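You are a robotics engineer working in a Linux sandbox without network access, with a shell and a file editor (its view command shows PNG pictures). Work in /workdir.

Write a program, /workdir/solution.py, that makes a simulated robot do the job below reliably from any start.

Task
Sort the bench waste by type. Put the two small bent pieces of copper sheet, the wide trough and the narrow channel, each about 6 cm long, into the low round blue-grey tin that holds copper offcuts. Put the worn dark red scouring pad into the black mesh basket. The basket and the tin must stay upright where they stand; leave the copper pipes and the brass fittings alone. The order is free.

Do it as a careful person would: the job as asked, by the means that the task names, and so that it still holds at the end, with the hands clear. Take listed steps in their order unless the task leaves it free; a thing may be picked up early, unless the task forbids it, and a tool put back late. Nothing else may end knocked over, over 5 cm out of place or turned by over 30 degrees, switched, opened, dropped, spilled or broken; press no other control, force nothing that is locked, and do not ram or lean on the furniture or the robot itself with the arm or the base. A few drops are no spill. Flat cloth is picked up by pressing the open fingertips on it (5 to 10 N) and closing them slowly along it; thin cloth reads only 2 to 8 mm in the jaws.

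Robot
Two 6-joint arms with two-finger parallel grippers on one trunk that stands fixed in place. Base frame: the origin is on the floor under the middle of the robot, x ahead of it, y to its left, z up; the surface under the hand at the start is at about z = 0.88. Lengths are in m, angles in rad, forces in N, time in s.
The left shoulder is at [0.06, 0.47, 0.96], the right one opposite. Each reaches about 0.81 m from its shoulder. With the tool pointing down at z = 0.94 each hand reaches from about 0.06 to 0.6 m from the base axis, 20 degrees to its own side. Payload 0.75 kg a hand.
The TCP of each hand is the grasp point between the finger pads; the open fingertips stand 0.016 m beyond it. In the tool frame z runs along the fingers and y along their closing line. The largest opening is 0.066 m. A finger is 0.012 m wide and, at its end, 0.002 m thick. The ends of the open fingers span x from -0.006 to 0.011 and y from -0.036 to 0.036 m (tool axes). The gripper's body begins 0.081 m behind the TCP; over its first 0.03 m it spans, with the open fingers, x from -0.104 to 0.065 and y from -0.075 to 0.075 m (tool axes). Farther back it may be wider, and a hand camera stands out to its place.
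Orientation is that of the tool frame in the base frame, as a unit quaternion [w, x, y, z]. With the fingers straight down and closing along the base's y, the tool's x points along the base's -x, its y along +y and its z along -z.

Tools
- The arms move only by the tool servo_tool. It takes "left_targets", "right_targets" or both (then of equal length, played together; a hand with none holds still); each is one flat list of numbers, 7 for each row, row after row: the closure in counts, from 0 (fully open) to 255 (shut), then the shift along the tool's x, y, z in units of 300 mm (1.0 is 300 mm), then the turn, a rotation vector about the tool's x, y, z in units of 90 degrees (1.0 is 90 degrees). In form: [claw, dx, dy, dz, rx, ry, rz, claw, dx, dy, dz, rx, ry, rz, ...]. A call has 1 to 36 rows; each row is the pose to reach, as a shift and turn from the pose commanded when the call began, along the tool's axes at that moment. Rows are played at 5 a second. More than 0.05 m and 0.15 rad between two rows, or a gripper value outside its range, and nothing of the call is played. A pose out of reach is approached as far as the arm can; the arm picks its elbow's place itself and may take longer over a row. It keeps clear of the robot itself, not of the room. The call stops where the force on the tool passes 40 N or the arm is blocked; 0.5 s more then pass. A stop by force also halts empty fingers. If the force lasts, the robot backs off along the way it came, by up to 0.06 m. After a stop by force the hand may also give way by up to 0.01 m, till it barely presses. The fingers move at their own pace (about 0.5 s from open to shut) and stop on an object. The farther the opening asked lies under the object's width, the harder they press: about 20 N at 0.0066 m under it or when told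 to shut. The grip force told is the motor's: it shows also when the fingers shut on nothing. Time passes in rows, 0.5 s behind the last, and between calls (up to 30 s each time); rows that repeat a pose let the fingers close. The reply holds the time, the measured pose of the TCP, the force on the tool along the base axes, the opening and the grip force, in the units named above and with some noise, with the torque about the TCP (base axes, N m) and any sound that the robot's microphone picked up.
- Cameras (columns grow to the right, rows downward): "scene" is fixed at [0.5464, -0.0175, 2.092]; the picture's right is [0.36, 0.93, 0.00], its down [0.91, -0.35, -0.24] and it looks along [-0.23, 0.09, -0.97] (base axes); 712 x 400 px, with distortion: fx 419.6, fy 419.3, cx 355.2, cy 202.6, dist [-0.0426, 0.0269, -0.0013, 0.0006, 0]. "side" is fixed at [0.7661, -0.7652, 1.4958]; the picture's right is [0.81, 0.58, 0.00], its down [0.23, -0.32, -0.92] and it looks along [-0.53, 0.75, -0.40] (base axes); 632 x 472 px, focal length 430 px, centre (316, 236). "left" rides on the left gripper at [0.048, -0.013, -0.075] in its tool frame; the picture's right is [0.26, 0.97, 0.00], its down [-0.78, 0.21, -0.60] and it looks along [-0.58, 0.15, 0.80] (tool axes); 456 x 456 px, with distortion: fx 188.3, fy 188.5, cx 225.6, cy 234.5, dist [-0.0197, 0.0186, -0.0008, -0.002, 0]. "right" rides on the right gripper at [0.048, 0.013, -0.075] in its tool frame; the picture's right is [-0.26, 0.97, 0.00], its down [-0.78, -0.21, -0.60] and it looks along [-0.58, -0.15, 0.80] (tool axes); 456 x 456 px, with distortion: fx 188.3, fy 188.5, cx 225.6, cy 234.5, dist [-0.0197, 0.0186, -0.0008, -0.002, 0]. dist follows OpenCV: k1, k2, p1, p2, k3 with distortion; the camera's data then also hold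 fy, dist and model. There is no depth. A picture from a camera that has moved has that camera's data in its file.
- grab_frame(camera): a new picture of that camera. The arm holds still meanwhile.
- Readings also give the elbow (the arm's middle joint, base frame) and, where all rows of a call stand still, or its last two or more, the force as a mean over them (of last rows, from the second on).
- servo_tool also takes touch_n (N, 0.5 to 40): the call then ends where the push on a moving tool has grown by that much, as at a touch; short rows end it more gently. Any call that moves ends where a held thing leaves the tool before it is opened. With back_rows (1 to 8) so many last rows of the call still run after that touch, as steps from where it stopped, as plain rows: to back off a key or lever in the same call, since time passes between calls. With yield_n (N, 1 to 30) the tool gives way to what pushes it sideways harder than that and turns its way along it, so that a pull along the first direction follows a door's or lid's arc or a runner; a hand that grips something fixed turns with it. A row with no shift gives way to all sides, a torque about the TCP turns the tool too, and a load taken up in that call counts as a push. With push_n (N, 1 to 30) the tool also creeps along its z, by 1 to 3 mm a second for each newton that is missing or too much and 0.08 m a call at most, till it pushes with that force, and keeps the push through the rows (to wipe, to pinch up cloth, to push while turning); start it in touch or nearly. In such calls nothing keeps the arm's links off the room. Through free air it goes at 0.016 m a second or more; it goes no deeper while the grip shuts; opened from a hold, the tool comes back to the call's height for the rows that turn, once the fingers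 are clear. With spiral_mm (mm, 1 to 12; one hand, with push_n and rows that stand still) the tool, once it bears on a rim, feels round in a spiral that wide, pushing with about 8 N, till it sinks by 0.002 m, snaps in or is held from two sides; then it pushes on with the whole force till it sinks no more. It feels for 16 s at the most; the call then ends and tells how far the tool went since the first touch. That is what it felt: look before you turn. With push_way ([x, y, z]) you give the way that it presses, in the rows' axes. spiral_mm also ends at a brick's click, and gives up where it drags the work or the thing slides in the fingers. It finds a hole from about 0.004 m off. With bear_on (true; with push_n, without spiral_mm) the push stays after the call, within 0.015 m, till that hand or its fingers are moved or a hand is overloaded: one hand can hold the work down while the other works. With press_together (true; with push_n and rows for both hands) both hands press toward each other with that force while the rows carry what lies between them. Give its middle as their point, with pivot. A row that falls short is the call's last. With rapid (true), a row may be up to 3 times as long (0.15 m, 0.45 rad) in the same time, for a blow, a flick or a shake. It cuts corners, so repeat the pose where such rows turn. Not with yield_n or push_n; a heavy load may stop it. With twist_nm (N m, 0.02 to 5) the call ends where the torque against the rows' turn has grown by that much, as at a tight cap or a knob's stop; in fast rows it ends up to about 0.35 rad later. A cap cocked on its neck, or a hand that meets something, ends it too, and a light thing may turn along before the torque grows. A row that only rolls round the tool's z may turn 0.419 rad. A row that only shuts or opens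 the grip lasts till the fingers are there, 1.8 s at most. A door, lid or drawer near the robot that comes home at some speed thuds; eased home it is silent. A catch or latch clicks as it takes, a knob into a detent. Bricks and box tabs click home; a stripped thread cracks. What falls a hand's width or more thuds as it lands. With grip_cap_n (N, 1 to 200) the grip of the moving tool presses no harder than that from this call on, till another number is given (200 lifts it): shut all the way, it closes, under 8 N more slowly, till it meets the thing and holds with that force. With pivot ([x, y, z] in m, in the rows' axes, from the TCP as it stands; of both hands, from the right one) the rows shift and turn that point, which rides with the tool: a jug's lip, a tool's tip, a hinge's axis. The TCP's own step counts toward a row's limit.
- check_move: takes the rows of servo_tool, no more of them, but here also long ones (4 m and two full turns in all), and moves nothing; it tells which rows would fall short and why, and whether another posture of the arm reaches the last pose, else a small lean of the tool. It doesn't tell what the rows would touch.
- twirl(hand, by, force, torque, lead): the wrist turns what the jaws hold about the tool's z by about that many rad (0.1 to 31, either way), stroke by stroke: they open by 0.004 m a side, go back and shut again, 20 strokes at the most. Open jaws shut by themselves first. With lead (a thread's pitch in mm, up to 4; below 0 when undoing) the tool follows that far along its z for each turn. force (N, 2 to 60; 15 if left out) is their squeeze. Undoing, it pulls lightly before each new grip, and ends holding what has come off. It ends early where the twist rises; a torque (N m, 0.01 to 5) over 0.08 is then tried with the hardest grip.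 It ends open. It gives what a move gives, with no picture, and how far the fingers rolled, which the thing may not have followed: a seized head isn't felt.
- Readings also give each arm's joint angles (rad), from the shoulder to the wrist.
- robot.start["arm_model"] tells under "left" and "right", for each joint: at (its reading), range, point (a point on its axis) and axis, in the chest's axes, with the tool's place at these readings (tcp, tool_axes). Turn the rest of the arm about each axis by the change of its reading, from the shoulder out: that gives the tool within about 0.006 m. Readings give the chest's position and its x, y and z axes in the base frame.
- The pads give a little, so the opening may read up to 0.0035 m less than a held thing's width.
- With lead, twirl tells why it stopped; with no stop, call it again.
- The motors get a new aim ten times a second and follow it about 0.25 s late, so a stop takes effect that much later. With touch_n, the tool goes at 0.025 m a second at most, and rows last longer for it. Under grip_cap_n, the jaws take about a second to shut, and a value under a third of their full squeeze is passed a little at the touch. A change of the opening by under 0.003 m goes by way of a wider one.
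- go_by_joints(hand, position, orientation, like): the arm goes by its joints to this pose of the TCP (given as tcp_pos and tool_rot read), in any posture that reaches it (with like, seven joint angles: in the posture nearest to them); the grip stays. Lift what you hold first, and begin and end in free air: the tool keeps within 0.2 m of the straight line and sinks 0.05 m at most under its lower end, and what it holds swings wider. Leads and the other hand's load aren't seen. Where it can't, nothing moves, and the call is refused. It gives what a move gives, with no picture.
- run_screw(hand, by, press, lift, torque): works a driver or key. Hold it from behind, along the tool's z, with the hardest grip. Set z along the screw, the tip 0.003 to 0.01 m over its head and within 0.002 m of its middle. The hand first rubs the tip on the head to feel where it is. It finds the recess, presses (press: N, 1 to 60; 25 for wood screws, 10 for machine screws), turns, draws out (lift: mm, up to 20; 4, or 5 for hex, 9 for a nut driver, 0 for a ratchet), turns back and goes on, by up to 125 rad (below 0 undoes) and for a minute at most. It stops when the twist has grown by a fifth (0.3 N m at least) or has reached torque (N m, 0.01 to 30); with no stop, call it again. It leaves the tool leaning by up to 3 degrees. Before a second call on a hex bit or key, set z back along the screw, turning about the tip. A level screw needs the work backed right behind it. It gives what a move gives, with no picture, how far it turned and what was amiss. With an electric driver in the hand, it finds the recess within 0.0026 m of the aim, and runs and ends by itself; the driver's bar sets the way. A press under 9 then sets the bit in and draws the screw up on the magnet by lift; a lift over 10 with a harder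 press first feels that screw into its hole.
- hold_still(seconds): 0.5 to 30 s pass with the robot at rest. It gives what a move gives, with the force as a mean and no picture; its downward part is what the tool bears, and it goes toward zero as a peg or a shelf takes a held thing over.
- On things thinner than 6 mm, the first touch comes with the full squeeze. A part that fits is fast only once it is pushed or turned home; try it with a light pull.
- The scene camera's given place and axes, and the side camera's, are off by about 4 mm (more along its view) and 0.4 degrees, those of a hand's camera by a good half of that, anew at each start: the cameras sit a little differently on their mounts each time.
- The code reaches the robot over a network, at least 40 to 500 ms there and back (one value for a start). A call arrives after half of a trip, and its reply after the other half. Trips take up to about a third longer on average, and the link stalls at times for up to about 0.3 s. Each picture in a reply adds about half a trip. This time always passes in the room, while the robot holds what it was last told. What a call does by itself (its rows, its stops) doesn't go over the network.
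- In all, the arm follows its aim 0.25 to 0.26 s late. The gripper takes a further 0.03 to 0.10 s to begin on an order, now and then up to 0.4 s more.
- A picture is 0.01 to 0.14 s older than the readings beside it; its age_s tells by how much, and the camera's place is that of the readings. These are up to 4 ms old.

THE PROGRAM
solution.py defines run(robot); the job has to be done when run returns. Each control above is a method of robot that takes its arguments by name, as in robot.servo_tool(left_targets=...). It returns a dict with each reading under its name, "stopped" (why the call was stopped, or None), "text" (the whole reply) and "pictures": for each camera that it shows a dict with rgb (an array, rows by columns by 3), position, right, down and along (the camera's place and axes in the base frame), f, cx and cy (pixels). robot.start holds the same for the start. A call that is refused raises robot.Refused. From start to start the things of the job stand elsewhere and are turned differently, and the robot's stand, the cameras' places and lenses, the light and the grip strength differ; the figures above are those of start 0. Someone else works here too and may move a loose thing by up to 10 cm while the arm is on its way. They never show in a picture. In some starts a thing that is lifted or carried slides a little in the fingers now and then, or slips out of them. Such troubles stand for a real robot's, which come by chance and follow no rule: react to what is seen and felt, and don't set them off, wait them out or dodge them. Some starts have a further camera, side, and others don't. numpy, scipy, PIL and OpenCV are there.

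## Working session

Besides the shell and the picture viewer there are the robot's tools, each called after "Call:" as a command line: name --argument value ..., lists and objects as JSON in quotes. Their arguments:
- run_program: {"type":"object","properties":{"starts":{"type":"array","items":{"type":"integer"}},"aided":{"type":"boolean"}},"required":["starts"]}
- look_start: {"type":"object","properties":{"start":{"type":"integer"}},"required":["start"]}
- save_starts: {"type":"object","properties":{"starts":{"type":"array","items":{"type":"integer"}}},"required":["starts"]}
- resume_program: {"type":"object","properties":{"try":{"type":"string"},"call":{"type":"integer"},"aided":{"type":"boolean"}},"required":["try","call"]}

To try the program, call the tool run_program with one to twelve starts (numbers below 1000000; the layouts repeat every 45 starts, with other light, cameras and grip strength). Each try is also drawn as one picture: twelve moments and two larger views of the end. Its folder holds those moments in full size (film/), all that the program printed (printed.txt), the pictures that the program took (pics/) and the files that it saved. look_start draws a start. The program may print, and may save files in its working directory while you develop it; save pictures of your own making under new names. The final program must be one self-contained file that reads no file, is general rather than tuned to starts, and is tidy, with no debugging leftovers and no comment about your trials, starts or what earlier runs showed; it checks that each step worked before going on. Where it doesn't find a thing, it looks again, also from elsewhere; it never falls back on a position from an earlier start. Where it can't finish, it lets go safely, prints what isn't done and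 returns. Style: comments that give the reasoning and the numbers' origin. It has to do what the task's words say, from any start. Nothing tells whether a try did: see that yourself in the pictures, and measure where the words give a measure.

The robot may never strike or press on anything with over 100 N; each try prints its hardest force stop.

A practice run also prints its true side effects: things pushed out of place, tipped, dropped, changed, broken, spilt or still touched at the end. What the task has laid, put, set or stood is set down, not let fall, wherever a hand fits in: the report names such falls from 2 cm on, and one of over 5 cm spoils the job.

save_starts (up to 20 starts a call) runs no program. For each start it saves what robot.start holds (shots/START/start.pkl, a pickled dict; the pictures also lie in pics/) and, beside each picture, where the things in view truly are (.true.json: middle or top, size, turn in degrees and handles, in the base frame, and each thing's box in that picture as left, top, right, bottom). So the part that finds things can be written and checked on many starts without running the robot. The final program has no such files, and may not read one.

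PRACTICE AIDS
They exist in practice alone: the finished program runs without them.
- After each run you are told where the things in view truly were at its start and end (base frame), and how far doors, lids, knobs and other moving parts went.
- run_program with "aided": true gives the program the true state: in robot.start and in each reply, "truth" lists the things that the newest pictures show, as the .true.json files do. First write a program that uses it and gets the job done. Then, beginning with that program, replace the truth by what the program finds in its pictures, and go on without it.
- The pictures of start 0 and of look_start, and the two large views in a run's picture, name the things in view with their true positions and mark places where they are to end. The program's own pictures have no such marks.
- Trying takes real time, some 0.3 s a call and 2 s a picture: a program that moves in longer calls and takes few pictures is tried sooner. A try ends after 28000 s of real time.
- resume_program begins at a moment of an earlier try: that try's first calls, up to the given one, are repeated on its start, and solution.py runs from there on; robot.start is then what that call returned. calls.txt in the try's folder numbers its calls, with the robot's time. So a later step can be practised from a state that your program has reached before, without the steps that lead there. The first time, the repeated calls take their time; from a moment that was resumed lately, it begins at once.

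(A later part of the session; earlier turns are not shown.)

```bash
cd /workdir; cut -c1-170 runs/016_start3/log.txt | sed 's/ tin \[[^]]*\]//; s/ basket \[[^]]*\]//' | head -150
```

```text
  3.0 l go [0.286 0.577 1.223] err [ 0. -2.  0.] dq [  4.  -7.   7. -12.  -9.   3.] F [ 7.  2. 12.] g 0.066 
  5.9 r go [ 0.284 -0.578  1.226] err [-2.  1.  3.] dq [-6. -6. -5.  9.  3. -7.] F [ 7. -2. 13.] g 0.066 
  5.9 == survey
  5.9   pic scene call 3 trough [0.483, -0.042, 0.884] channel [0.485, -0.127, 0.884] pad [0.256, -0.063, 0.886]
  5.9   find_basket [[0.357 0.223 0.88 ], 0.946] 
  5.9   find_tin [[ 0.287 -0.228  0.88 ], 0.920] 
  5.9   pads [pad(0.2525 -0.0650 a158 s0.84)] 
  5.9   pieces [trough(0.4775 -0.0425 a50 s0.89), channel(0.4825 -0.1275 a80 s0.85)] 1.4s
  5.9   plan_grip Touch(left c0.12 tilt38 hd-67 d0.414 gap0.066 q[-1.28  0.33  1.83  0.22  0.32 -0.3 ]) 
  5.9 == carry pad(0.2525 -0.0650 a158 s0.84) Touch(left c0.12 tilt38 hd-67 d0.414 gap0.066 q[-1.28  0.33  1.83  0.22  0.32 -0.3 ])
  5.9   route [[-0.418 -0.338  1.208 -0.375  1.308 -0.791], [-1.2   -0.035  1.355 -0.67   0.917 -0.341], [-1.278  0.173  1.832  0.22   0.321 -0.298]]
 17.8 l go [ 0.227 -0.036  0.968] err [-2.  5. -3.] dq [  0. -11.  18. -14.   4.  20.] F [ 1. -2.  7.] g 0.066 
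 17.8   pic left call 6 trough [0.483, -0.042, 0.884] channel [0.485, -0.127, 0.884] pad [0.256, -0.063, 0.886]
 17.8   pads [pad(0.2555 -0.0890 a152 s0.71)] 
 17.8   near_corner pad(0.2491 -0.0817 a152 s0.71) 
 17.8   plan_grip Touch(left c0.10 tilt38 hd-73 d0.427 gap0.066 q[-1.25  0.37  1.78 -0.04  0.33  0.06]) 
 19.3 l go [ 0.231 -0.057  0.921] err [ 2. -3.  2.] dq [ -1.   7. -14.  15.   3. -16.] F [-6. 15. -1.] g 0.066 
 19.3   pic left call 8 trough [0.483, -0.042, 0.884] channel [0.485, -0.127, 0.884] pad [0.256, -0.063, 0.886]
 19.3   near_corner pad(0.2486 -0.0783 a152 s0.71) 
 19.3   plan_grip Touch(left c0.10 tilt38 hd-73 d0.423 gap0.066 q[-1.25  0.36  1.79 -0.04  0.33  0.06]) 
 20.9 l go [ 0.227 -0.048  0.895] err [-0.  1. -2.] dq [-1.  3.  4.  6.  0. -9.] F [-0. -4.  6.] g 0.066 
 23.5 l land [ 0.227 -0.047  0.89 ] low 0.872 894.7 891.1 890.0 890.0 F [-1. -1.  8.]
 23.5   plan_descent arr(20, 6) 
 27.0 l jaws [ 0.228 -0.047  0.89 ] F [ 0. -1.  7.] g 0.0084 18.8
 28.9 l go [ 0.228 -0.049  1.001] err [-1.  0. -2.] dq [ 0.  3.  0. -7.  4.  7.] F [  3. -11.  -3.] g 0.0033 
 28.9 == put_in_basket
 28.9   route [[-1.158  0.085  1.032  0.285  0.384  0.454], [-0.914 -0.231  1.168 -0.299  1.081 -0.233], [-0.726 -0.201  1.092 -0.     1.465  0.   ]]
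 38.8 l go [0.346 0.217 1.303] err [-1.  1.  3.] dq [  5.  -0.  -8. -10.   3.   3.] F [ -9.   6. -20.] g 0.0032 
 46.2 l go [0.318 0.242 0.974] err [ 2. -0. -1.] dq [ 2.  4. -4. -0. -3.  2.] F [-12.  11.  -6.] g 0.0032 
 47.5 l jaws [0.318 0.242 0.974] F [-7.  8. -3.] g 0.025 0.0
 52.6 l go [0.346 0.214 1.3  ] err [-0. -2.  0.] dq [-4.  6. -6.  0.  3. -0.] F [ 0.  1. -9.] g 0.025 
 56.1 l go [0.285 0.58  1.22 ] err [-0.  1. -3.] dq [ 25.   1.   7. -24.   2.  24.] F [ 7.  3. 12.] g 0.0301 
 56.1 == survey
 56.1   pic scene call 22 trough [0.483, -0.042, 0.884] channel [0.485, -0.127, 0.884] pad [0.287, 0.24, 0.934]
 56.1   find_basket [[0.355 0.223 0.88 ], 0.646] 
 56.1   find_tin [[ 0.287 -0.228  0.88 ], 0.921] 
 56.1   pads [] 
 56.1   pieces [trough(0.4775 -0.0425 a50 s0.89), channel(0.4825 -0.1275 a80 s0.85)] 1.3s
 56.1   plan_grip Touch(right c0.02 tilt22 hd50 d0.534 gap0.053 q[ 0.79  0.65  1.18  0.04  0.92 -0.11]) 
 56.1 == carry trough(0.4775 -0.0425 a50 s0.89) Touch(right c0.02 tilt22 hd50 d0.534 gap0.053 q[ 0.79  0.65  1.18  0.04  0.92 -0.11])
 64.6 r go [ 0.479 -0.038  0.965] err [-2.  1. -4.] dq [ 3.  0. 10. -1. -7. -3.] F [-15. -14.  -3.] g 0.053 
 64.6   pic right call 25 trough [0.483, -0.042, 0.884] channel [0.485, -0.127, 0.884] pad [0.287, 0.24, 0.934]
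 64.6   pieces [trough(0.4820 -0.0395 a50 s0.97), channel(0.4865 -0.1205 a85 s0.48)] 1.1s
 64.6   plan_grip Touch(right c0.02 tilt22 hd50 d0.539 gap0.053 q[ 0.78  0.67  1.15  0.04  0.94 -0.11]) 
 67.2 r go [ 0.483 -0.037  0.917] err [-1. -0. -0.] dq [ 1. -3.  7.  1. -3. -1.] F [-17. -16.  -4.] g 0.053 
 67.2   pic right call 27 trough [0.483, -0.042, 0.884] channel [0.485, -0.127, 0.884] pad [0.287, 0.24, 0.934]
 67.2   pieces [trough(0.4805 -0.0395 a50 s0.96), channel(0.4835 -0.1205 a75 s0.52)] 1.2s
 67.2   plan_grip Touch(right c0.02 tilt22 hd50 d0.538 gap0.053 q[ 0.79  0.67  1.15  0.04  0.94 -0.1 ]) 
 70.0 r go [ 0.483 -0.038  0.895] err [ 2.  0. -1.] dq [ -2.   7. -13.  -0.   8.  -1.] F [-15. -14.  -3.] g 0.053 
 72.6 r land [ 0.483 -0.039  0.889] low 0.870 894.8 890.4 889.8 889.5 F [-14. -14.  -2.]
 75.1 r jaws [ 0.484 -0.039  0.89 ] F [-15. -15.  -1.] g 0.0004 30.1
 77.0 r go [ 0.486 -0.036  0.977] err [-0.  1.  1.] dq [ 2. -0. -4.  0.  2.  0.] F [-0. -0. -8.] g 0.0004 
 77.0   pic right call 34 trough [0.478, -0.031, 0.971] channel [0.485, -0.127, 0.884] pad [0.287, 0.24, 0.934]
 77.0   piece_in_hand [0.542, [ 0.472 -0.034  0.978]] 
 77.0 == put_in_tin
 79.7 r go [ 0.303 -0.21   0.971] err [2. 4. 1.] dq [  5.   6. -11.  -3.  -4.   9.] F [12. 11.  0.] g 0.0004 
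 79.7   pic right call 36 trough [0.29, -0.207, 0.965] channel [0.485, -0.127, 0.884] pad [0.287, 0.24, 0.934]
 79.7   find_tin [[ 0.293 -0.222  0.88 ], 0.613] 
 79.7   piece_in_hand [0.556, [ 0.285 -0.212  0.979]] 
 82.2 r go [ 0.309 -0.223  0.916] err [ 1. -3. -0.] dq [ -8.  -5.   8.  -2.  -2. -15.] F [1. 2. 8.] g 0.0004 
 85.7 r land [ 0.307 -0.225  0.901] low 0.901 915.7 911.2 907.3 904.2 901.1 F [-1.  0.  7.]
 88.1 r jaws [ 0.307 -0.225  0.901] F [2. 2. 0.] g 0.0122 0.0
 90.2 r go [ 0.306 -0.225  0.973] err [-1.  0.  2.] dq [ 2. -2. -3. -1.  6.  7.] F [ -1.   1. -10.] g 0.0122 
 93.9 r go [ 0.281 -0.577  1.223] err [-5.  2.  0.] dq [ -7. -16.   9.   5.   5.   5.] F [ 2.  1. -9.] g 0.0303 
 93.9 == survey
 93.9   pic scene call 45 trough [0.299, -0.225, 0.893] channel [0.485, -0.127, 0.884] pad [0.287, 0.24, 0.934]
 93.9   find_basket [[0.355 0.223 0.88 ], 0.647] 
 93.9   find_tin [[ 0.29  -0.225  0.88 ], 0.933] 
 93.9   pads [] 
 93.9   pieces [channel(0.4825 -0.1275 a80 s0.85), channel(0.2475 0.6850 a70 s0.47)] 2.0s
 93.9   plan_grip Touch(right c0.01 tilt12 hd80 d0.530 gap0.041 q[ 0.63  0.62  1.21  0.16  1.16 -0.82]) 
 93.9 == carry channel(0.4825 -0.1275 a80 s0.85) Touch(right c0.01 tilt12 hd80 d0.530 gap0.041 q[ 0.63  0.62  1.21  0.16  1.16 -0.82])
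102.1 r go [ 0.489 -0.125  0.965] err [ 2. -1. -2.] dq [ -7.   6.  -5.  10.   1. -12.] F [-16. -12.  -4.] g 0.0456 
102.1   pic right call 47 trough [0.299, -0.225, 0.893] channel [0.485, -0.127, 0.884] pad [0.287, 0.24, 0.934]
102.1   pieces [channel(0.4855 -0.1260 a80 s0.93), channel(0.5050 -0.1065 a15 s0.22)] 1.0s
102.1   plan_grip Touch(right c0.01 tilt12 hd80 d0.533 gap0.041 q[ 0.63  0.63  1.19  0.16  1.17 -0.82]) 
104.5 r go [ 0.49  -0.124  0.916] err [ 2.  0. -1.] dq [  1.   8. -11.  -4.   6.  -3.] F [-18. -13.  -4.] g 0.0456 
104.5   pic right call 49 trough [0.299, -0.225, 0.893] channel [0.445, -0.167, 0.884] pad [0.287, 0.24, 0.934]
104.5   pieces [channel(0.4465 -0.1620 a75 s0.70), trough(0.4615 -0.1665 a140 s0.28)] 1.3s
104.5   plan_grip Touch(right c0.00 tilt0 hd75 d0.514 gap0.041 q[ 0.68  0.56  1.31  0.    1.28 -0.63]) 
107.7 r go [ 0.449 -0.158  0.966] err [-2.  0.  0.] dq [ 6.  1. -3. -7. 15. 10.] F [18. 12.  2.] g 0.0456 
107.7   pic right call 51 trough [0.299, -0.225, 0.893] channel [0.445, -0.167, 0.884] pad [0.287, 0.24, 0.934]
107.7   pieces [channel(0.4480 -0.1650 a75 s0.94), channel(0.5155 -0.2580 a35 s0.33)] 1.1s
107.7   plan_grip Touch(right c0.00 tilt0 hd75 d0.514 gap0.041 q[ 0.67  0.55  1.31  0.    1.27 -0.64]) 
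110.4 r go [ 0.452 -0.162  0.914] err [ 0.  0. -1.] dq [ -1.  -1.   6.   2. -10.  -8.] F [3. 3. 6.] g 0.0456 
110.4   pic right call 53 trough [0.299, -0.225, 0.893] channel [0.445, -0.167, 0.884] pad [0.287, 0.24, 0.934]
110.4   pieces [channel(0.4465 -0.1650 a75 s0.94), channel(0.4930 -0.2250 a35 s0.27)] 1.3s
110.4   plan_grip Touch(right c0.00 tilt0 hd75 d0.513 gap0.041 q[ 0.67  0.55  1.32  0.    1.27 -0.64]) 
113.4 r go [ 0.446 -0.167  0.892] err [-2. -3. -1.] dq [-3. -5. 12.  0.  1.  4.] F [-1.  1.  4.] g 0.0413 
117.9 r land [ 0.445 -0.168  0.88 ] low 0.868 891.9 886.8 883.0 880.1 880.0 880.0 F [-10.  -9.   2.]
120.6 r jaws [ 0.445 -0.169  0.88 ] F [-9. -8.  2.] g 0.015 30.1
122.3 r go [ 0.449 -0.164  0.965] err [-0.  1.  0.] dq [ 2.  0. -1.  2. -2.  1.] F [10.  8. -3.] g 0.015 
122.3 == put_in_tin
124.4 r go [ 0.303 -0.216  0.966] err [-1. -3. -4.] dq [-6.  2.  9.  0.  1. -5.] F [11. 11.  1.] g 0.015 
124.4   pic right call 63 trough [0.299, -0.225, 0.893] channel [0.303, -0.215, 0.971] pad [0.287, 0.24, 0.934]
124.4   find_tin [[ 0.296 -0.222  0.88 ], 0.610] 
124.4   piece_in_hand [0.591, [ 0.303 -0.215  0.968]] 
127.0 r go [ 0.293 -0.221  0.914] err [-3.  2.  3.] dq [ 12. -10.   2.  -2.   1.  22.] F [2. 1. 8.] g 0.015 
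130.7 r land [ 0.29  -0.223  0.895] low 0.896 914.2 909.1 904.2 900.7 894.5 F [-6. -7.  1.]
133.0 r jaws [ 0.29  -0.223  0.894] F [2. 2. 0.] g 0.0272 0.0
135.1 r go [ 0.291 -0.22   0.964] err [ 0.  3. -0.] dq [ 2.  5. -5.  3. -2.  1.] F [-0.  0. -8.] g 0.0272 
138.8 r go [ 0.285 -0.58   1.223] err [-0. -1.  0.] dq [ -9.   3.  -5.   5.   3. -10.] F [ 2.  1. -9.] g 0.0304 
138.8 == survey
138.8   pic scene call 72 trough [0.3, -0.225, 0.892] channel [0.294, -0.223, 0.895] pad [0.287, 0.24, 0.934]
138.8   find_basket [[0.355 0.223 0.88 ], 0.646] 
138.8   find_tin [[ 0.29  -0.225  0.88 ], 0.920] 
138.8   pads [] 
138.8   pieces [channel(0.2475 0.6850 a70 s0.47), trough(0.2575 0.4700 a120 s0.46)] 1.1s
138.8 PRINT All sorted.
138.8 real 200 cpu 20
```

```bash
cd /workdir; ls; ls runs | tail -5; wc -l dev/src/*.py; cat dev/src/a_head.py dev/src/b_vision.py
```

```text
__pycache__
dev
pics
runs
shots
solution.py
start0
view
012_start12
013_start12
014_start12
015_start3
016_start3
   63 dev/src/a_head.py
  194 dev/src/b_vision.py
   98 dev/src/c_body.py
  112 dev/src/d_room.py
  161 dev/src/e_plan.py
  125 dev/src/f_arm.py
  252 dev/src/g_job.py
   76 dev/src/z_debug.py
 1081 total
"""Sort the bench waste: both bent copper pieces into the tin, the scouring pad into the basket.

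The job is a loop: survey the bench from above with the arms out of the way, move one thing a
step toward its place, survey again. So a thing that slipped or was moved is simply found anew.
Only the right arm reaches into the tin and only the left into the basket; a thing which that
arm cannot grip where it lies is first slid over the bench under the fingertips.
Lengths are in m and angles in rad, in the base frame unless said otherwise.
"""
from dataclasses import dataclass, replace

import cv2
import numpy as np
from scipy.spatial.transform import Rotation

UP = np.array([0.0, 0.0, 1.0])
BENCH = 0.88

# Measured sizes of the things: length, width and height.
SIZES = {"pad": (0.104, 0.072, 0.012), "trough": (0.056, 0.027, 0.010),
         "channel": (0.056, 0.015, 0.008)}
PIECES = ["trough", "channel"]
TIN_RADIUS, TIN_TOP = 0.042, BENCH + 0.045
OFFCUT_TOP = BENCH + 0.011
BASKET_FOOT, BASKET_RIM, BASKET_TOP = 0.105, 0.126, BENCH + 0.29
CORNER_DEPTH = 0.026  # this far in from its corner the pad is 0.052 wide, 0.014 under the opening
CLUTTER_HEIGHT = 0.035  # the valves, the tallest things within reach besides tin and basket


class Setback(Exception):
    """A step did not work; the bench is surveyed again."""


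@dataclass
class Thing:
    name: str
    centre: np.ndarray  # on the bench's surface
    angle: float        # of its long side
    score: float = 1.0  # how well it matched in the picture, 1 at best

    def beyond(self, points):
        """How far points lie outside its outline."""
        sides = (points - self.centre) @ level(self.angle + np.array([0, np.pi / 2])).T
        return (abs(sides) - np.array(SIZES[self.name][:2]) / 2).max(-1)


def ramp(value, low, high):
    return np.clip((value - low) / (high - low), 0.0, 1.0)


def level(angle):
    """Level unit vectors at these headings."""
    return np.stack([np.cos(angle), np.sin(angle), np.zeros_like(angle)], -1)


def apart(a, b):
    """Level distance."""
    return np.hypot(a[..., 0] - b[..., 0], a[..., 1] - b[..., 1])


def combinations(*choices):
    return [grid.ravel() for grid in np.meshgrid(*choices, indexing="ij")]


# ---------------------------------------------------------------------------------- seeing

def project(picture, points):
    """Pixel columns and rows of points; -1 for those far outside the field of view."""
    ray = points - np.asarray(picture["position"])
    depth = np.maximum(ray @ picture["along"], 1e-6)
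    x, y = ray @ picture["right"] / depth, ray @ picture["down"] / depth
    k1, k2, p1, p2, k3 = picture.get("dist", np.zeros(5))
    r2 = np.minimum(x * x + y * y, 3.0)  # beyond 60 degrees the lens model is void
    gain = 1 + k1 * r2 + k2 * r2 ** 2 + k3 * r2 ** 3
    u = x * gain + 2 * p1 * x * y + p2 * (r2 + 2 * x * x)
    v = y * gain + 2 * p2 * x * y + p1 * (r2 + 2 * y * y)
    column = np.where(r2 < 3.0, picture["f"] * u + picture["cx"], -1)
    row = np.where(r2 < 3.0, picture.get("fy", picture["f"]) * v + picture["cy"], -1)
    return column.astype(np.float32), row.astype(np.float32)


def tints(rgb):
    """Warmth (log red/blue), redness (log red/green) and brightness.

    Ratios hardly change with the light; the 8 counts added calm the grain in dark places.
    """
    log = np.log(rgb.astype(np.float32) + 8)
    return log[..., 0] - log[..., 2], log[..., 0] - log[..., 1], rgb.max(-1).astype(np.float32)


class View:
    """A picture redrawn to scale on a plane, with maps (0 to 1) of what each cell looks like.

    With the colour cast taken out, the blue bench has a warmth of -0.2 (in a sheen) to -0.7,
    grey has 0 and copper 0.2 to 0.45. Copper's redness is under 0.35, the pad's over 0.6.
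    """

    def __init__(self, picture, middle, half, step, axes=np.eye(3)):
        self.step = step
        u, v = self.cells(half)
        self.points = middle + u[..., None] * axes[:, 0] + v[..., None] * axes[:, 1]
        image = np.ascontiguousarray(picture["rgb"])
        column, row = project(picture, self.points)
        self.seen = ((column >= 0) & (column <= image.shape[1] - 1)
                     & (row >= 0) & (row <= image.shape[0] - 1))
        warmth, redness, self.light = tints(cv2.remap(image, column, row, cv2.INTER_LINEAR))

        # The robot is dark grey and shows in every picture, which gives the cast.
        all_warmth, all_redness, all_light = tints(image[::3, ::3])
        grey = (abs(all_warmth) < 0.2) & (abs(all_redness) < 0.13) & (all_light < 125)
        if grey.any():
            warmth -= np.median(all_warmth[grey])
            redness -= np.median(all_redness[grey])

        # The sheen varies over the bench, so each cell is compared with the blue around it.
        blue = self.seen & (warmth < -0.15)
        weight = self.blur(blue, 0.04) + 0.01
        bench_warmth = (self.blur(warmth * blue, 0.04) - 0.004) / weight
        shade = self.light * weight / (self.blur(self.light * blue, 0.04) + 1.5)
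        self.foreign = np.where(self.seen, np.maximum(ramp(1 - warmth / bench_warmth, 0.25, 0.7),
                                                      1 - ramp(shade, 0.25, 0.4)), 1.0)
        self.red = ramp(redness, 0.35, 0.55) * self.seen
        self.copper = (ramp(warmth, 0.0, 0.14) * ramp(redness, 0.02, 0.1) * ramp(shade, 0.45, 0.75)
                       * (1 - ramp(redness, 0.42, 0.55)) * self.seen)
        self.dark = (self.foreign * (1 - ramp(warmth, 0.1, 0.2)) * (1 - ramp(shade, 0.7, 0.9))
                     * self.seen)

    def cells(self, half):
        rows, columns = np.ceil(np.broadcast_to(half, 2) / self.step)
        return np.mgrid[-rows:rows + 1, -columns:columns + 1] * self.step

    def blur(self, values, sigma):
        return cv2.GaussianBlur(values.astype(np.float32), (0, 0), sigma / self.step)

    @staticmethod
    def mean(values, stencil):
        """The mean of the values under the stencil, for every place of the stencil."""
        padded = np.pad(values.astype(np.float32), len(stencil) // 2, "edge")
        return cv2.matchTemplate(padded, np.float32(stencil / stencil.sum()), cv2.TM_CCORR)

    def fit(self, inside, outside, depth, a, b):
        """How well a shape is filled with `inside` while a 1 cm band round it lacks `outside`.

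        depth is the distance beyond its outline; a and b tell its four sides apart. The worst
        side counts extra, so that the end of a handle or a plate's corner does not pass.
        """
        band = (depth > 0.002) & (depth < 0.012)
        sides = [self.mean(outside, band & side) for side in (a > abs(b), -a > abs(b),
                                                              b > abs(a), -b > abs(a))]
        filled = self.mean(inside, ramp(-depth, -self.step / 2, self.step / 2))
        return filled - 0.6 * np.mean(sides, 0) - 0.4 * np.max(sides, 0)

    def discs(self, inside, outside, radius):
        u, v = self.cells(radius + 0.012)
        return self.fit(inside, outside, np.hypot(u, v) - radius, u, v)

    def rectangles(self, inside, outside, name, angles):
        """For every cell, the best score of that thing's outline and the angle it has then."""
        length, width = SIZES[name][:2]
        u, v = self.cells(np.hypot(length, width) / 2 + 0.017)
        scores = []
        for angle in angles:
            a, b = u * np.cos(angle) + v * np.sin(angle), v * np.cos(angle) - u * np.sin(angle)
            depth = np.maximum(abs(a) - length / 2, abs(b) - width / 2)
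            scores.append(self.fit(inside, outside, depth, a / length, b / width))
        return np.max(scores, 0), angles[np.argmax(scores, 0)]

    def peak(self, score, allowed=True):
        """The best cell; the blur finds the middle of a flat top."""
        smooth = np.where(allowed, self.blur(score, 0.002), -np.inf)
        return np.unravel_index(np.argmax(smooth), smooth.shape)

    def on_bench(self, cell):
        return np.append(self.points[cell][:2], BENCH)

    def pieces(self, allowed, outside):
        """The two best matches of a copper piece, the better one first."""
        inside = np.minimum(self.foreign * self.seen, 2 * self.blur(self.copper, 0.003))
        angles = np.radians(np.arange(0, 180, 10 if self.step > 0.002 else 5))
        fits = {name: self.rectangles(inside, outside, name, angles) for name in PIECES}
        things = []
        for _ in PIECES:
            matches = []
            for name, (score, angle) in fits.items():
                cell = self.peak(score, allowed)
                matches.append(Thing(name, self.on_bench(cell), angle[cell], score[cell]))
            things.append(max(matches, key=lambda thing: thing.score))
            allowed = allowed & (things[-1].beyond(self.points) > 0.008)
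        return things

    def pads(self, allowed):
        """The red patch most like the pad in size and squareness, in a list of one or none."""
        things = []
        for outline in cv2.findContours(np.uint8(self.blur(self.red, 0.002) > 0.6),
                                        cv2.RETR_EXTERNAL, cv2.CHAIN_APPROX_SIMPLE)[0]:
            box = cv2.boxPoints(cv2.minAreaRect(outline))[:, ::-1]  # as rows and columns
            cell = tuple(np.clip(np.rint(box.mean(0)).astype(int), 0, np.array(allowed.shape) - 1))
            short, long = sorted(np.diff(box[:3], axis=0) * self.step, key=np.linalg.norm)
            size = np.linalg.norm([long, short], axis=1) + self.step
            if allowed[cell] and size[1] > 0.03:
                filled = cv2.contourArea(outline) * self.step ** 2 / size.prod()
                score = filled * (1 - 0.6 * abs(np.log(size / SIZES["pad"][:2])).sum())
                things.append(Thing("pad", self.on_bench(cell), np.arctan2(long[1], long[0]), score))
        return sorted(things, key=lambda thing: thing.score)[-1:]


def whole_bench(picture, height):
    """All that the two arms can reach, in cells about as fine as the overhead camera's pixels."""
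    return View(picture, np.array([0.48, 0.05, height]), (0.36, 0.7), 0.0025)


def find_basket(picture):
    """The mesh is hard to see, but the basket's floor and foot band make a dark disc."""
    view = whole_bench(picture, BENCH + 0.017)
    score = view.discs(view.dark, view.foreign, BASKET_FOOT + 0.003)
    cell = view.peak(score)
    return view.on_bench(cell), score[cell]


def find_tin(view, outside):
    """The tin is a grey disc with some copper in it; the view lies in the plane of its rim."""
    u, v = view.cells(TIN_RADIUS)
    offcuts = view.mean(view.copper, np.hypot(u, v) < 0.8 * TIN_RADIUS)
    score = view.discs(view.foreign * (1 - view.red) * view.seen, outside, TIN_RADIUS)
    score -= 0.3 * (1 - ramp(offcuts, 0.0, 0.05))
    cell = view.peak(score)
    return view.on_bench(cell), score[cell]


def near_corner(picture, pad, tip):
    """The pad, shifted so that its corner by the fingertips lies just where the picture has it.

    From low down its far parts are too foreshortened to fit the whole outline.
    """
    inward = level(pad.angle + np.array([0, np.pi / 2]))
    inward *= np.sign(inward @ (pad.centre - tip))[:, None]
    corner = pad.centre - np.array(SIZES["pad"][:2]) / 2 @ inward
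    view = View(picture, corner, 0.06, 0.001)
    cells = (view.points[view.blur(view.red, 0.001) > 0.4] - corner) @ inward.T
    cells = cells[cells.max(1) < 0.035]
    if len(cells) < 300:  # a quarter of what the corner fills
        raise Setback("the pad's corner is not where it was")
    return replace(pad, centre=pad.centre + (np.percentile(cells, 2, axis=0) - 0.001) @ inward)


def piece_in_hand(picture, name, tip, plane):
    """Score and middle of a held piece; plane holds the axes that were level when it was gripped.

    The fingers hide a part of it, so dark cells count neither for nor against it.
    """
    view = View(picture, tip + 0.002 * plane[:, 2], 0.07, 0.001, plane)
    copper = np.minimum(1, 1.5 * view.blur(view.copper, 0.001))
    evidence = copper - (1 - np.maximum(copper, view.dark))
    score, _ = view.rectangles(evidence, 0.3 * copper, name, np.radians(np.arange(-20, 21, 5)))
    cell = view.peak(score, np.hypot(*view.cells(0.07)) < 0.02)
    return score[cell], view.points[cell]
```

```bash
cd /workdir; cat dev/src/c_body.py dev/src/d_room.py dev/src/e_plan.py
```

```text
# ------------------------------------------------------------------------- the arms' geometry
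# From robot.start["arm_model"]. Joint angles q: waist, shoulder, elbow, forearm roll, wrist
# pitch, wrist roll. All functions take whole arrays of postures.

SHOULDERS = {"left": np.array([0.06, 0.47, 0.96]), "right": np.array([0.06, -0.47, 0.96])}
UPPER_ARM, FOREARM, HAND = 0.30585, 0.3, 0.19974  # the last from the wrist to the TCP
UPPER_ARM_BEND = 0.19595
JOINT_LOW = np.array([-3.05, -1.82, 0.035, -3.05, 0.1, -3.05])  # wrist pitch 0 is singular
JOINT_HIGH = np.array([3.05, 1.22, 3.1, 3.05, 2.2, 3.05])
WRIST_TO_TOOL = np.array([[0.0, 0, 1], [0, 1, 0], [-1, 0, 0]])
TIP = np.array([0.0025, 0.0, 0.016])  # the middle between the fingertips, in tool axes
FULL_GAP = 0.066


def turn(axis, angle):
    """Rotation matrices about x, y or z (axis 0, 1, 2)."""
    i, j = (axis + 1) % 3, (axis + 2) % 3
    matrix = np.zeros(np.shape(angle) + (3, 3))
    matrix[..., axis, axis] = 1
    matrix[..., i, i] = matrix[..., j, j] = np.cos(angle)
    matrix[..., j, i], matrix[..., i, j] = np.sin(angle), -np.sin(angle)
    return matrix


def tool_axes(heading, tilt):
    """Fingers leaning from straight down toward the heading, closing on a level line across it."""
    return turn(2, heading) @ turn(1, -np.asarray(tilt)) @ np.diag([-1.0, 1.0, -1.0])


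def bearing(hand, point):
    return np.arctan2(point[..., 1] - SHOULDERS[hand][1], point[..., 0] - SHOULDERS[hand][0])


def links(hand, q):
    """Elbow, wrist and TCP, and the axes of the forearm and of the tool."""
    waist = turn(2, q[..., 0])
    elbow = SHOULDERS[hand] + UPPER_ARM * (waist @ turn(1, q[..., 1] + UPPER_ARM_BEND))[..., 2]
    forearm = waist @ turn(1, q[..., 1] + q[..., 2] - np.pi / 2)
    wrist = elbow + FOREARM * forearm[..., 0]
    tool = forearm @ turn(0, q[..., 3]) @ turn(1, q[..., 4]) @ turn(0, q[..., 5]) @ WRIST_TO_TOOL
    return elbow, wrist, wrist + HAND * tool[..., 2], forearm, tool


def tool_pose(hand, q):
    _, _, tcp, _, tool = links(hand, q)
    return tcp, tool


def posture(hand, tip, tool):
    """The elbow-up joint angles that put the fingertips there; NaN where out of reach."""
    x, y, z = np.moveaxis(tip - tool @ (TIP + HAND * UP) - SHOULDERS[hand], -1, 0)
    span = np.sqrt(x * x + y * y + z * z)
    with np.errstate(invalid="ignore"):
        rise = np.arccos((UPPER_ARM ** 2 + span ** 2 - FOREARM ** 2) / (2 * UPPER_ARM * span))
        bend = np.arccos((span ** 2 - UPPER_ARM ** 2 - FOREARM ** 2) / (2 * UPPER_ARM * FOREARM))
    waist = np.arctan2(y, x)
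    lean = np.pi / 2 - np.arcsin(z / span) - rise
    forearm = turn(2, waist) @ turn(1, lean + bend - np.pi / 2)
    w = np.swapaxes(forearm, -1, -2) @ tool @ WRIST_TO_TOOL.T
    return np.stack([waist, lean - UPPER_ARM_BEND, bend + UPPER_ARM_BEND,
                     np.arctan2(w[..., 1, 0], -w[..., 2, 0]),
                     np.arccos(np.clip(w[..., 0, 0], -1, 1)),
                     np.arctan2(w[..., 0, 1], w[..., 0, 2])], -1)


def raised(hand, q, height):
    """The posture lifted by the shoulder alone.

    The other joints then rest in their friction, so the hand comes down where it went up.
    """
    return q - np.eye(6)[1] * height / apart(tool_pose(hand, q)[0], SHOULDERS[hand])


def parked(hand, outward=0.45):
    """Leaning back with the fingertips over the basket's height, out of the camera's way."""
    return np.array([outward if hand == "left" else -outward, -0.6, 1.6, 0.0, 1.55, 0.0])


# The arm as balls (x, y, z, radius), close enough together that the rim cannot pass between.
FOREARM_BALLS = np.array([(x, y, 0, 0.024) for x in (0, 0.04) for y in (-0.023, 0.023)]
                         + [(x, 0, 0, 0.016) for x in (0.08, 0.11, 0.14, 0.17)]
                         + [(x, 0, 0, 0.026) for x in (0.2, 0.225, 0.25, 0.275, 0.3)])
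GRIPPER_BALLS = np.array(
    [(0, 0, z, 0.032) for z in (-0.18, -0.155, -0.13)]
    + [(x, y, z, 0) for x in (-0.025, 0.025) for y in (-0.075, -0.05, 0.05, 0.075)
       for z in (-0.081, -0.111)]                                            # the fingers' rail
    + [(x, y, z, 0) for x in (-0.104, -0.08, -0.055) for y in (-0.021, 0.021)
       for z in (-0.09, -0.115, -0.14)]                                      # the bracket
    + [(x, y, z, 0) for x, z in ((0.065, -0.081), (0.045, -0.07)) for y in (-0.026, 0.026)])
# Each finger is a pyramid that widens by 0.3 (x, both ways) and 0.4 (outward) of its height.
FINGER_BALLS = np.array([(TIP[0] + x, side * y, TIP[2] - h, 0) for h in (0, 0.015, 0.035, 0.06)
                         for x, y in ((-0.006 - 0.3 * h, 1e-4), (0.006 + 0.3 * h, 1e-4),
                                      (0, 0.002 + 0.4 * h)) for side in (-1, 1)])
# Held by a corner, the pad sticks out about 0.4 rad from the fingers, away from the camera.
PAD_BALLS = np.array([(-0.39 * reach, y, TIP[2] + 0.92 * reach, 0.008)
                      for reach, y in ((0.03, 0), (0.055, -0.045), (0.055, 0.045), (0.1, 0))])


# -------------------------------------------------------------------------------- planning
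# Every choice is the cheapest of many candidates. Costs are 0 when easy and 1 at the limit.

def tight(clearance, least, ample):
    return np.maximum((ample - clearance) / (ample - least), 0) ** 3


class Room:
    """What the arms must keep clear of, from one overhead picture."""

    def __init__(self, picture):
        self.basket = self.tin = None
        self.things = []
        self.error = np.zeros(3)
        self.picture = picture
        self.camera = np.asarray(picture["position"])
        self.view = view = whole_bench(picture, BENCH + 0.006)
        self.origin = view.points[0, 0, :2].copy()
        _, labels, stats, _ = cv2.connectedComponentsWithStats(np.uint8(view.foreign < 0.3))
        top = np.zeros(labels.shape, np.uint8)
        if len(stats) > 1:
            largest = np.uint8(labels == 1 + np.argmax(stats[1:, cv2.CC_STAT_AREA]))
            cv2.fillConvexPoly(top, cv2.convexHull(cv2.findNonZero(largest)), 1)
        self.inland = cv2.distanceTransform(top, cv2.DIST_L2, 5) * view.step  # from its edge
        self.heights = np.zeros(labels.shape)

    def focus(self, target):
        """Maps the height of whatever else lies on the bench, 6 mm wider than it is seen."""
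        points = self.view.points
        clutter = (self.view.foreign > 0.6) & (self.inland > 0.01)
        clutter &= apart(points, self.tin) > TIN_RADIUS + 0.02
        for share in np.linspace(0, 1, 7):  # the basket leans away from the camera in the map
            height = share * (BASKET_TOP - BENCH)
            scale = (self.camera[2] - BENCH) / (self.camera[2] - BENCH - height)
            radius = BASKET_FOOT + share * (BASKET_RIM - BASKET_FOOT) + 0.015
            clutter &= apart(points, self.camera + scale * (self.basket - self.camera)) > scale * radius
        heights = CLUTTER_HEIGHT * cv2.morphologyEx(np.uint8(clutter), cv2.MORPH_OPEN, np.ones((2, 2)))
        for thing in self.things:
            heights[thing.beyond(points) < 0.01] = 0
        for thing in self.things:
            if thing is not target:
                heights[thing.beyond(points) < 0] = SIZES[thing.name][2]
        self.heights = cv2.dilate(heights, cv2.getStructuringElement(cv2.MORPH_ELLIPSE, (5, 5)))

    def correct(self, error):
        """Takes out the overhead camera's error, which is about the same all over the bench."""
        change, self.error = error - self.error, error
        self.basket, self.tin = self.basket + change, self.tin + change
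        self.origin = self.origin + change[:2]

    def at(self, chart, points):
        cell = np.rint((points[..., :2] - self.origin) / self.view.step).astype(int)
        return chart[np.clip(cell[..., 0], 0, chart.shape[0] - 1),
                     np.clip(cell[..., 1], 0, chart.shape[1] - 1)]

    def strain(self, hand, q, gap, airborne=False, pad=False, in_basket=False):
        """The cost of postures: nearness to things, to the joints' ends and to full stretch."""
        cost = np.full(q.shape[:-1], np.inf)
        valid = ((q > JOINT_LOW) & (q < JOINT_HIGH)).all(-1)
        gap, q = np.broadcast_to(gap, cost.shape)[valid], q[valid]
        elbow, wrist, tcp, forearm, tool = links(hand, q)
        shoulder = SHOULDERS[hand]

        def placed(balls, origin, axes):
            return origin[:, None] + balls[:, :3] @ np.swapaxes(axes, 1, 2)

        fingers = placed(FINGER_BALLS, tcp, tool) + (
            np.sign(FINGER_BALLS[:, 1:2]) * (tool[:, None, :, 1] * gap[:, None, None] / 2))
        parts = [(placed(GRIPPER_BALLS, tcp, tool), GRIPPER_BALLS[:, 3]),
                 (placed(FOREARM_BALLS, elbow, forearm), FOREARM_BALLS[:, 3]),
                 (shoulder + np.array([[0.6], [0.75], [0.9]]) * (elbow - shoulder)[:, None], [0.035] * 3),
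                 (fingers, FINGER_BALLS[:, 3])]
        if pad:  # it may also swing down in the grip
            parts += [(placed(PAD_BALLS, tcp, tool), PAD_BALLS[:, 3]), (tcp[:, None] - 0.11 * UP, [0])]
        points = np.concatenate([part for part, _ in parts], 1).astype(np.float32)
        radii = np.concatenate([part for _, part in parts]).astype(np.float32)
        z = points[..., 2]

        wall = apart(points, self.basket) - (
            BASKET_FOOT + (BASKET_RIM - BASKET_FOOT) * ramp(z, BENCH, BASKET_TOP))
        if in_basket:
            wall = abs(wall)
        wall, above = wall - 0.004, z - BASKET_TOP  # the rim's tube is 8 mm thick
        basket = outside_corner(wall, above) - radii
        tin = outside_corner(apart(points, self.tin) - TIN_RADIUS, z - TIN_TOP) - radii
        underside = z - radii - BENCH
        heights = self.at(self.heights, points)
        # The hand may truly lean 0.1 rad from its reading, which is 0.01 m at its body; the
        # wrist is 0.015 m off. Near full stretch (0.598 m) friction reads as a stopping force.
        total = (tight(basket.min(1), 0.012, 0.05) + tight(tin.min(1), 0.006, 0.03)
                 + tight(underside[:, :len(GRIPPER_BALLS)].min(1), 0.008, 0.025)
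                 + tight(-np.linalg.norm(wrist - shoulder, axis=1), -0.594, -0.54)
                 + tight(np.minimum(q - JOINT_LOW, JOINT_HIGH - q).min(1), 0.03, 0.25)
                 # On the waist's axis the wrist would leave the waist's angle undefined.
                 + tight(((wrist - shoulder) * level(q[:, 0])).sum(1), 0.07, 0.13)
                 + tight(np.linalg.norm(tcp - shoulder, axis=1), 0.15, 0.22)
                 # Clutter's height is a guess and a light touch does no harm: it never forbids.
                 + 0.5 * ramp(np.where(heights > 0, heights - underside, -1).max(1), -0.003, 0.012))
        if airborne:
            total += tight(fingers[..., 2].min(1) - BENCH, 0.01, 0.06)
        if pad:  # should it slip, it is to land on the bench
            total += 0.15 * (1 - ramp(self.at(self.inland, tcp + 0.05 * tool[..., 2]), 0, 0.1))
        cost[valid] = total
        return cost


def outside_corner(beside, above):
    """Signed distance from an upright cylinder, given those from its wall and its top."""
    return (np.hypot(np.maximum(beside, 0), np.maximum(above, 0))
            + np.minimum(np.maximum(beside, above), 0))


JOINT_WEIGHTS = np.array([1.0, 1.0, 0.7, 0.3, 0.4, 0.2])  # roughly how far each swings the arm


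def effort(q, other):
    return np.linalg.norm((q - other) * JOINT_WEIGHTS, axis=-1)


def plan_route(room, hand, start, goal, gap, pad):
    """Postures to pass through: straight on if that is free, else two bred by trial and error."""
    def strains(vias):
        ends = np.ones((len(vias), 1, 1))
        knots = np.concatenate([ends * start, vias, ends * goal], 1)
        share = np.linspace(0, 1, 14)[:, None]
        q = knots[:, :-1, None] * (1 - share) + knots[:, 1:, None] * share
        return (np.minimum(room.strain(hand, q, gap, airborne=True, pad=pad), 500),
                effort(knots[:, 1:], knots[:, :-1]))

    straight = start + np.array([[1 / 3], [2 / 3]]) * (goal - start)
    strain = strains(straight[None])[0].ravel()
    unavoidable = max(strain[0], strain[-1])
    if strain.max() < unavoidable + 0.05:
        return [goal]
    tucked = np.array([start, goal])
    tucked[:, [1, 2, 4]] = parked(hand)[[1, 2, 4]]
    lifted = np.array([raised(hand, start, 0.25), raised(hand, goal, 0.25)])
    best = np.array([straight, tucked, lifted, (tucked + lifted) / 2])
    random = np.random.default_rng(0)
    for spread in (0.4, 0.3, 0.2, 0.15, 0.1, 0.05):
        vias = np.concatenate([best, np.resize(best, (60, 2, 6)) + random.normal(0, spread, (60, 2, 6))])
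        strain, lengths = strains(vias)
        order = np.argsort((lengths * (1 + 6 * strain.mean(2))).sum(1) + 3 * strain.max((1, 2)))
        best = vias[order[:6]]
    if strain[order[0]].max() > max(unavoidable, 1) + 0.5:
        raise Setback(f"no clear way for the {hand} arm")
    return [*best[0], goal]


@dataclass
class Touch:
    """Where a hand is to come down: to grip a thing, or to slide it along a way."""
    hand: str
    cost: float
    q: np.ndarray
    gap: float
    way: np.ndarray = None


def carrier(name):
    return "left" if name == "pad" else "right"


def touching(hand, point, heading, tilt):
    """The posture with the lower edge of the 12 mm wide fingertips at that point's height."""
    return posture(hand, point + 0.006 * abs(np.sin(tilt))[..., None] * UP, tool_axes(heading, tilt))


def grips(room, name, centres, angles):
    """Cost, posture and opening of the ways to grip a thing, for each of these places."""
    length, width, _ = SIZES[name]
    if name == "pad":
        # The pad is wider than the jaws and too stiff to pinch up, but a corner fits between
        # them. Gripped with the fingers leaning toward it, it later hangs down from their tips
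        # and so reaches the basket's floor, which the hand cannot.
        corner, skew, tilt = combinations(np.arange(4), np.radians([-12, -6, 0, 6, 12]),
                                          np.radians([38, 45]))
        inward = angles[:, None] + np.pi / 4 + corner * np.pi / 2
        diagonal = np.stack([length * np.array([1, -1, -1, 1])[corner] / 2,
                             width * np.array([1, 1, -1, -1])[corner] / 2, 0 * skew], -1)
        tips = centres[:, None] - diagonal @ turn(2, -angles) + CORNER_DEPTH * level(inward)
        heading, gap = inward + skew, np.full(skew.shape, FULL_GAP)
        cost = 0.15 * (skew / np.radians(12)) ** 2 + 0.5 * (np.radians(45) - tilt)
    else:
        # Across its width. Leaning lengthens the reach; a piece met askew turns into the jaws.
        flip, skew, tilt = combinations([0, np.pi], np.radians(np.arange(-40, 41, 10)),
                                        np.radians([-35, -25, -12, 0, 12, 22, 30, 37, 44, 50]))
        heading = angles[:, None] + flip + skew
        tips = centres[:, None] + np.zeros((len(skew), 1))
        gap = np.minimum(width / np.cos(skew) + 0.012 * abs(np.tan(skew)) + 0.026, FULL_GAP)
        cost = 0.5 * abs(skew / np.radians(40)) ** 2.5 + 0.12 * tilt ** 2 + 0.05 * (tilt < 0)
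    hand = carrier(name)
    q = touching(hand, tips, heading, tilt)
    return cost + room.strain(hand, q, gap) + tight(room.at(room.inland, tips), 0.005, 0.05), q, gap


def plan_grip(room, thing, near=None):
    """The best grip; with near, one close to that posture is preferred."""
    cost, q, gap = grips(room, thing.name, thing.centre[None], np.array([thing.angle]))
    best = np.argmin(cost[0] + (0 if near is None else 0.5 * np.nan_to_num(effort(q[0], near))))
    return Touch(carrier(thing.name), cost[0, best], q[0, best], gap[best])


def plan_slide(room, thing, hands, near=None):
    """The best way to slide a thing to where its carrier grips it easily.

    Two fingertips on the pad also turn it; a piece under the shut tips keeps its angle.
    """
    length, width, height = SIZES[thing.name]
    pad = thing.name == "pad"
    steps = np.arange(-0.3, 0.301, 0.025)
    dx, dy, twist = combinations(steps, steps, np.radians([-40, -20, 0, 20, 40] if pad else [0]))
    moves = np.stack([dx, dy, 0 * dx], -1)
    share = np.linspace(0, 1, 13)
    centres = thing.centre + moves[:, None] * share[:, None]
    a, b = combinations(np.linspace(-0.5, 0.5, 5) * length, np.linspace(-0.5, 0.5, 3) * width)
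    outline = centres[:, :, None] + np.stack([a, b, 0 * a], -1) @ turn(
        2, -thing.angle - twist[:, None] * share)
    blocked = ((room.at(room.heights, outline) > 0) | (room.at(room.inland, outline) == 0)
               | (apart(outline, room.tin) < TIN_RADIUS + 0.012)
               | (apart(outline, room.basket) < BASKET_FOOT + 0.015)).sum(2)
    cost = (0.2 + 0.6 * np.hypot(dx, dy) + 0.05 * abs(twist)
            + 0.15 * (blocked.max(1) - blocked[:, 0] + blocked[:, -1]))
    free = np.flatnonzero(cost < 0.8)
    cost = cost[free] + grips(room, thing.name, centres[free, -1], thing.angle + twist[free])[0].min(1)
    goals, cost = free[np.argsort(cost)[:120]], np.sort(cost)[:120]

    gap = 0.035 if pad else 0.003
    best = Touch(hands[0], np.inf, None, gap)
    for hand in hands if len(goals) else []:
        heading, tilt = combinations(bearing(hand, thing.centre) + np.radians(np.arange(-75, 76, 25)),
                                     np.radians([0, 20, 33, 43, 50]))
        points = centres[goals, None] + (height if pad else 0) * UP
        ways = touching(hand, points, heading[:, None] + twist[goals, None, None] * share, tilt[:, None])
        strain = room.strain(hand, ways[:, :, ::4], gap).max(2)
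        total = np.where(strain < 1.3, cost[:, None] + 0.4 * strain + 0.03 * tilt, np.inf)
        total[~(abs(np.diff(ways, axis=2)) < 0.5).all((2, 3))] = np.inf  # a joint would wrap round
        bias = 0 if near is None else 0.5 * np.nan_to_num(effort(ways[:, :, 0], near))
        choice = np.unravel_index(np.argmin(total + bias), total.shape)
        if total[choice] < best.cost:
            best = Touch(hand, total[choice], ways[choice][0], gap, ways[choice])
    return best


def plan_descent(room, hand):
    """Postures from over the basket down into it, as deep as is safe and useful.

    Over the rim the hand can only lean far outward, and it has to right itself while the
    forearm comes down over the rim. For each height, dynamic programming picks the fingertips'
    offset from the middle and their tilt.
    """
    heading = bearing(hand, room.basket)
    offset, tilt = combinations(np.arange(-0.07, 0.051, 0.01), np.radians(np.arange(-20, 76, 5)))
    heights = np.append(np.arange(BASKET_TOP + 0.13, 1.03, -0.02), np.arange(1.025, 0.97, -0.01))
    tips = room.basket + offset[:, None] * level(heading) + (heights - BENCH)[:, None, None] * UP
    q = posture(hand, tips, tool_axes(heading, tilt))
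    strain = room.strain(hand, q, 0.01, pad=True, in_basket=True)
    change = ((offset - offset[:, None]) / 0.025) ** 2 + ((tilt - tilt[:, None]) / 0.2) ** 2
    ways, totals = np.arange(len(tilt))[:, None], strain[0] ** 2
    deepest = None
    for row in range(1, len(heights)):
        onward = totals + np.where(change < 1.5, 0.02 * change, np.inf)
        ways = np.column_stack([ways[onward.argmin(1)], np.arange(len(tilt))])
        totals = onward.min(1) + strain[row] ** 2
        way = np.arange(row + 1), ways[np.argmin(totals + 0.3 * tilt ** 2)]
        # The pad hangs 0.1 m down: from 1.025 m on it is within 0.04 m of the floor.
        if heights[row] < 1.03 and strain[way].max() < (1.5 if heights[row] > 1.0 else 0.8):
            deepest = q[way]
    if deepest is None:
        raise Setback("the hand does not fit into the basket")
    return deepest
```

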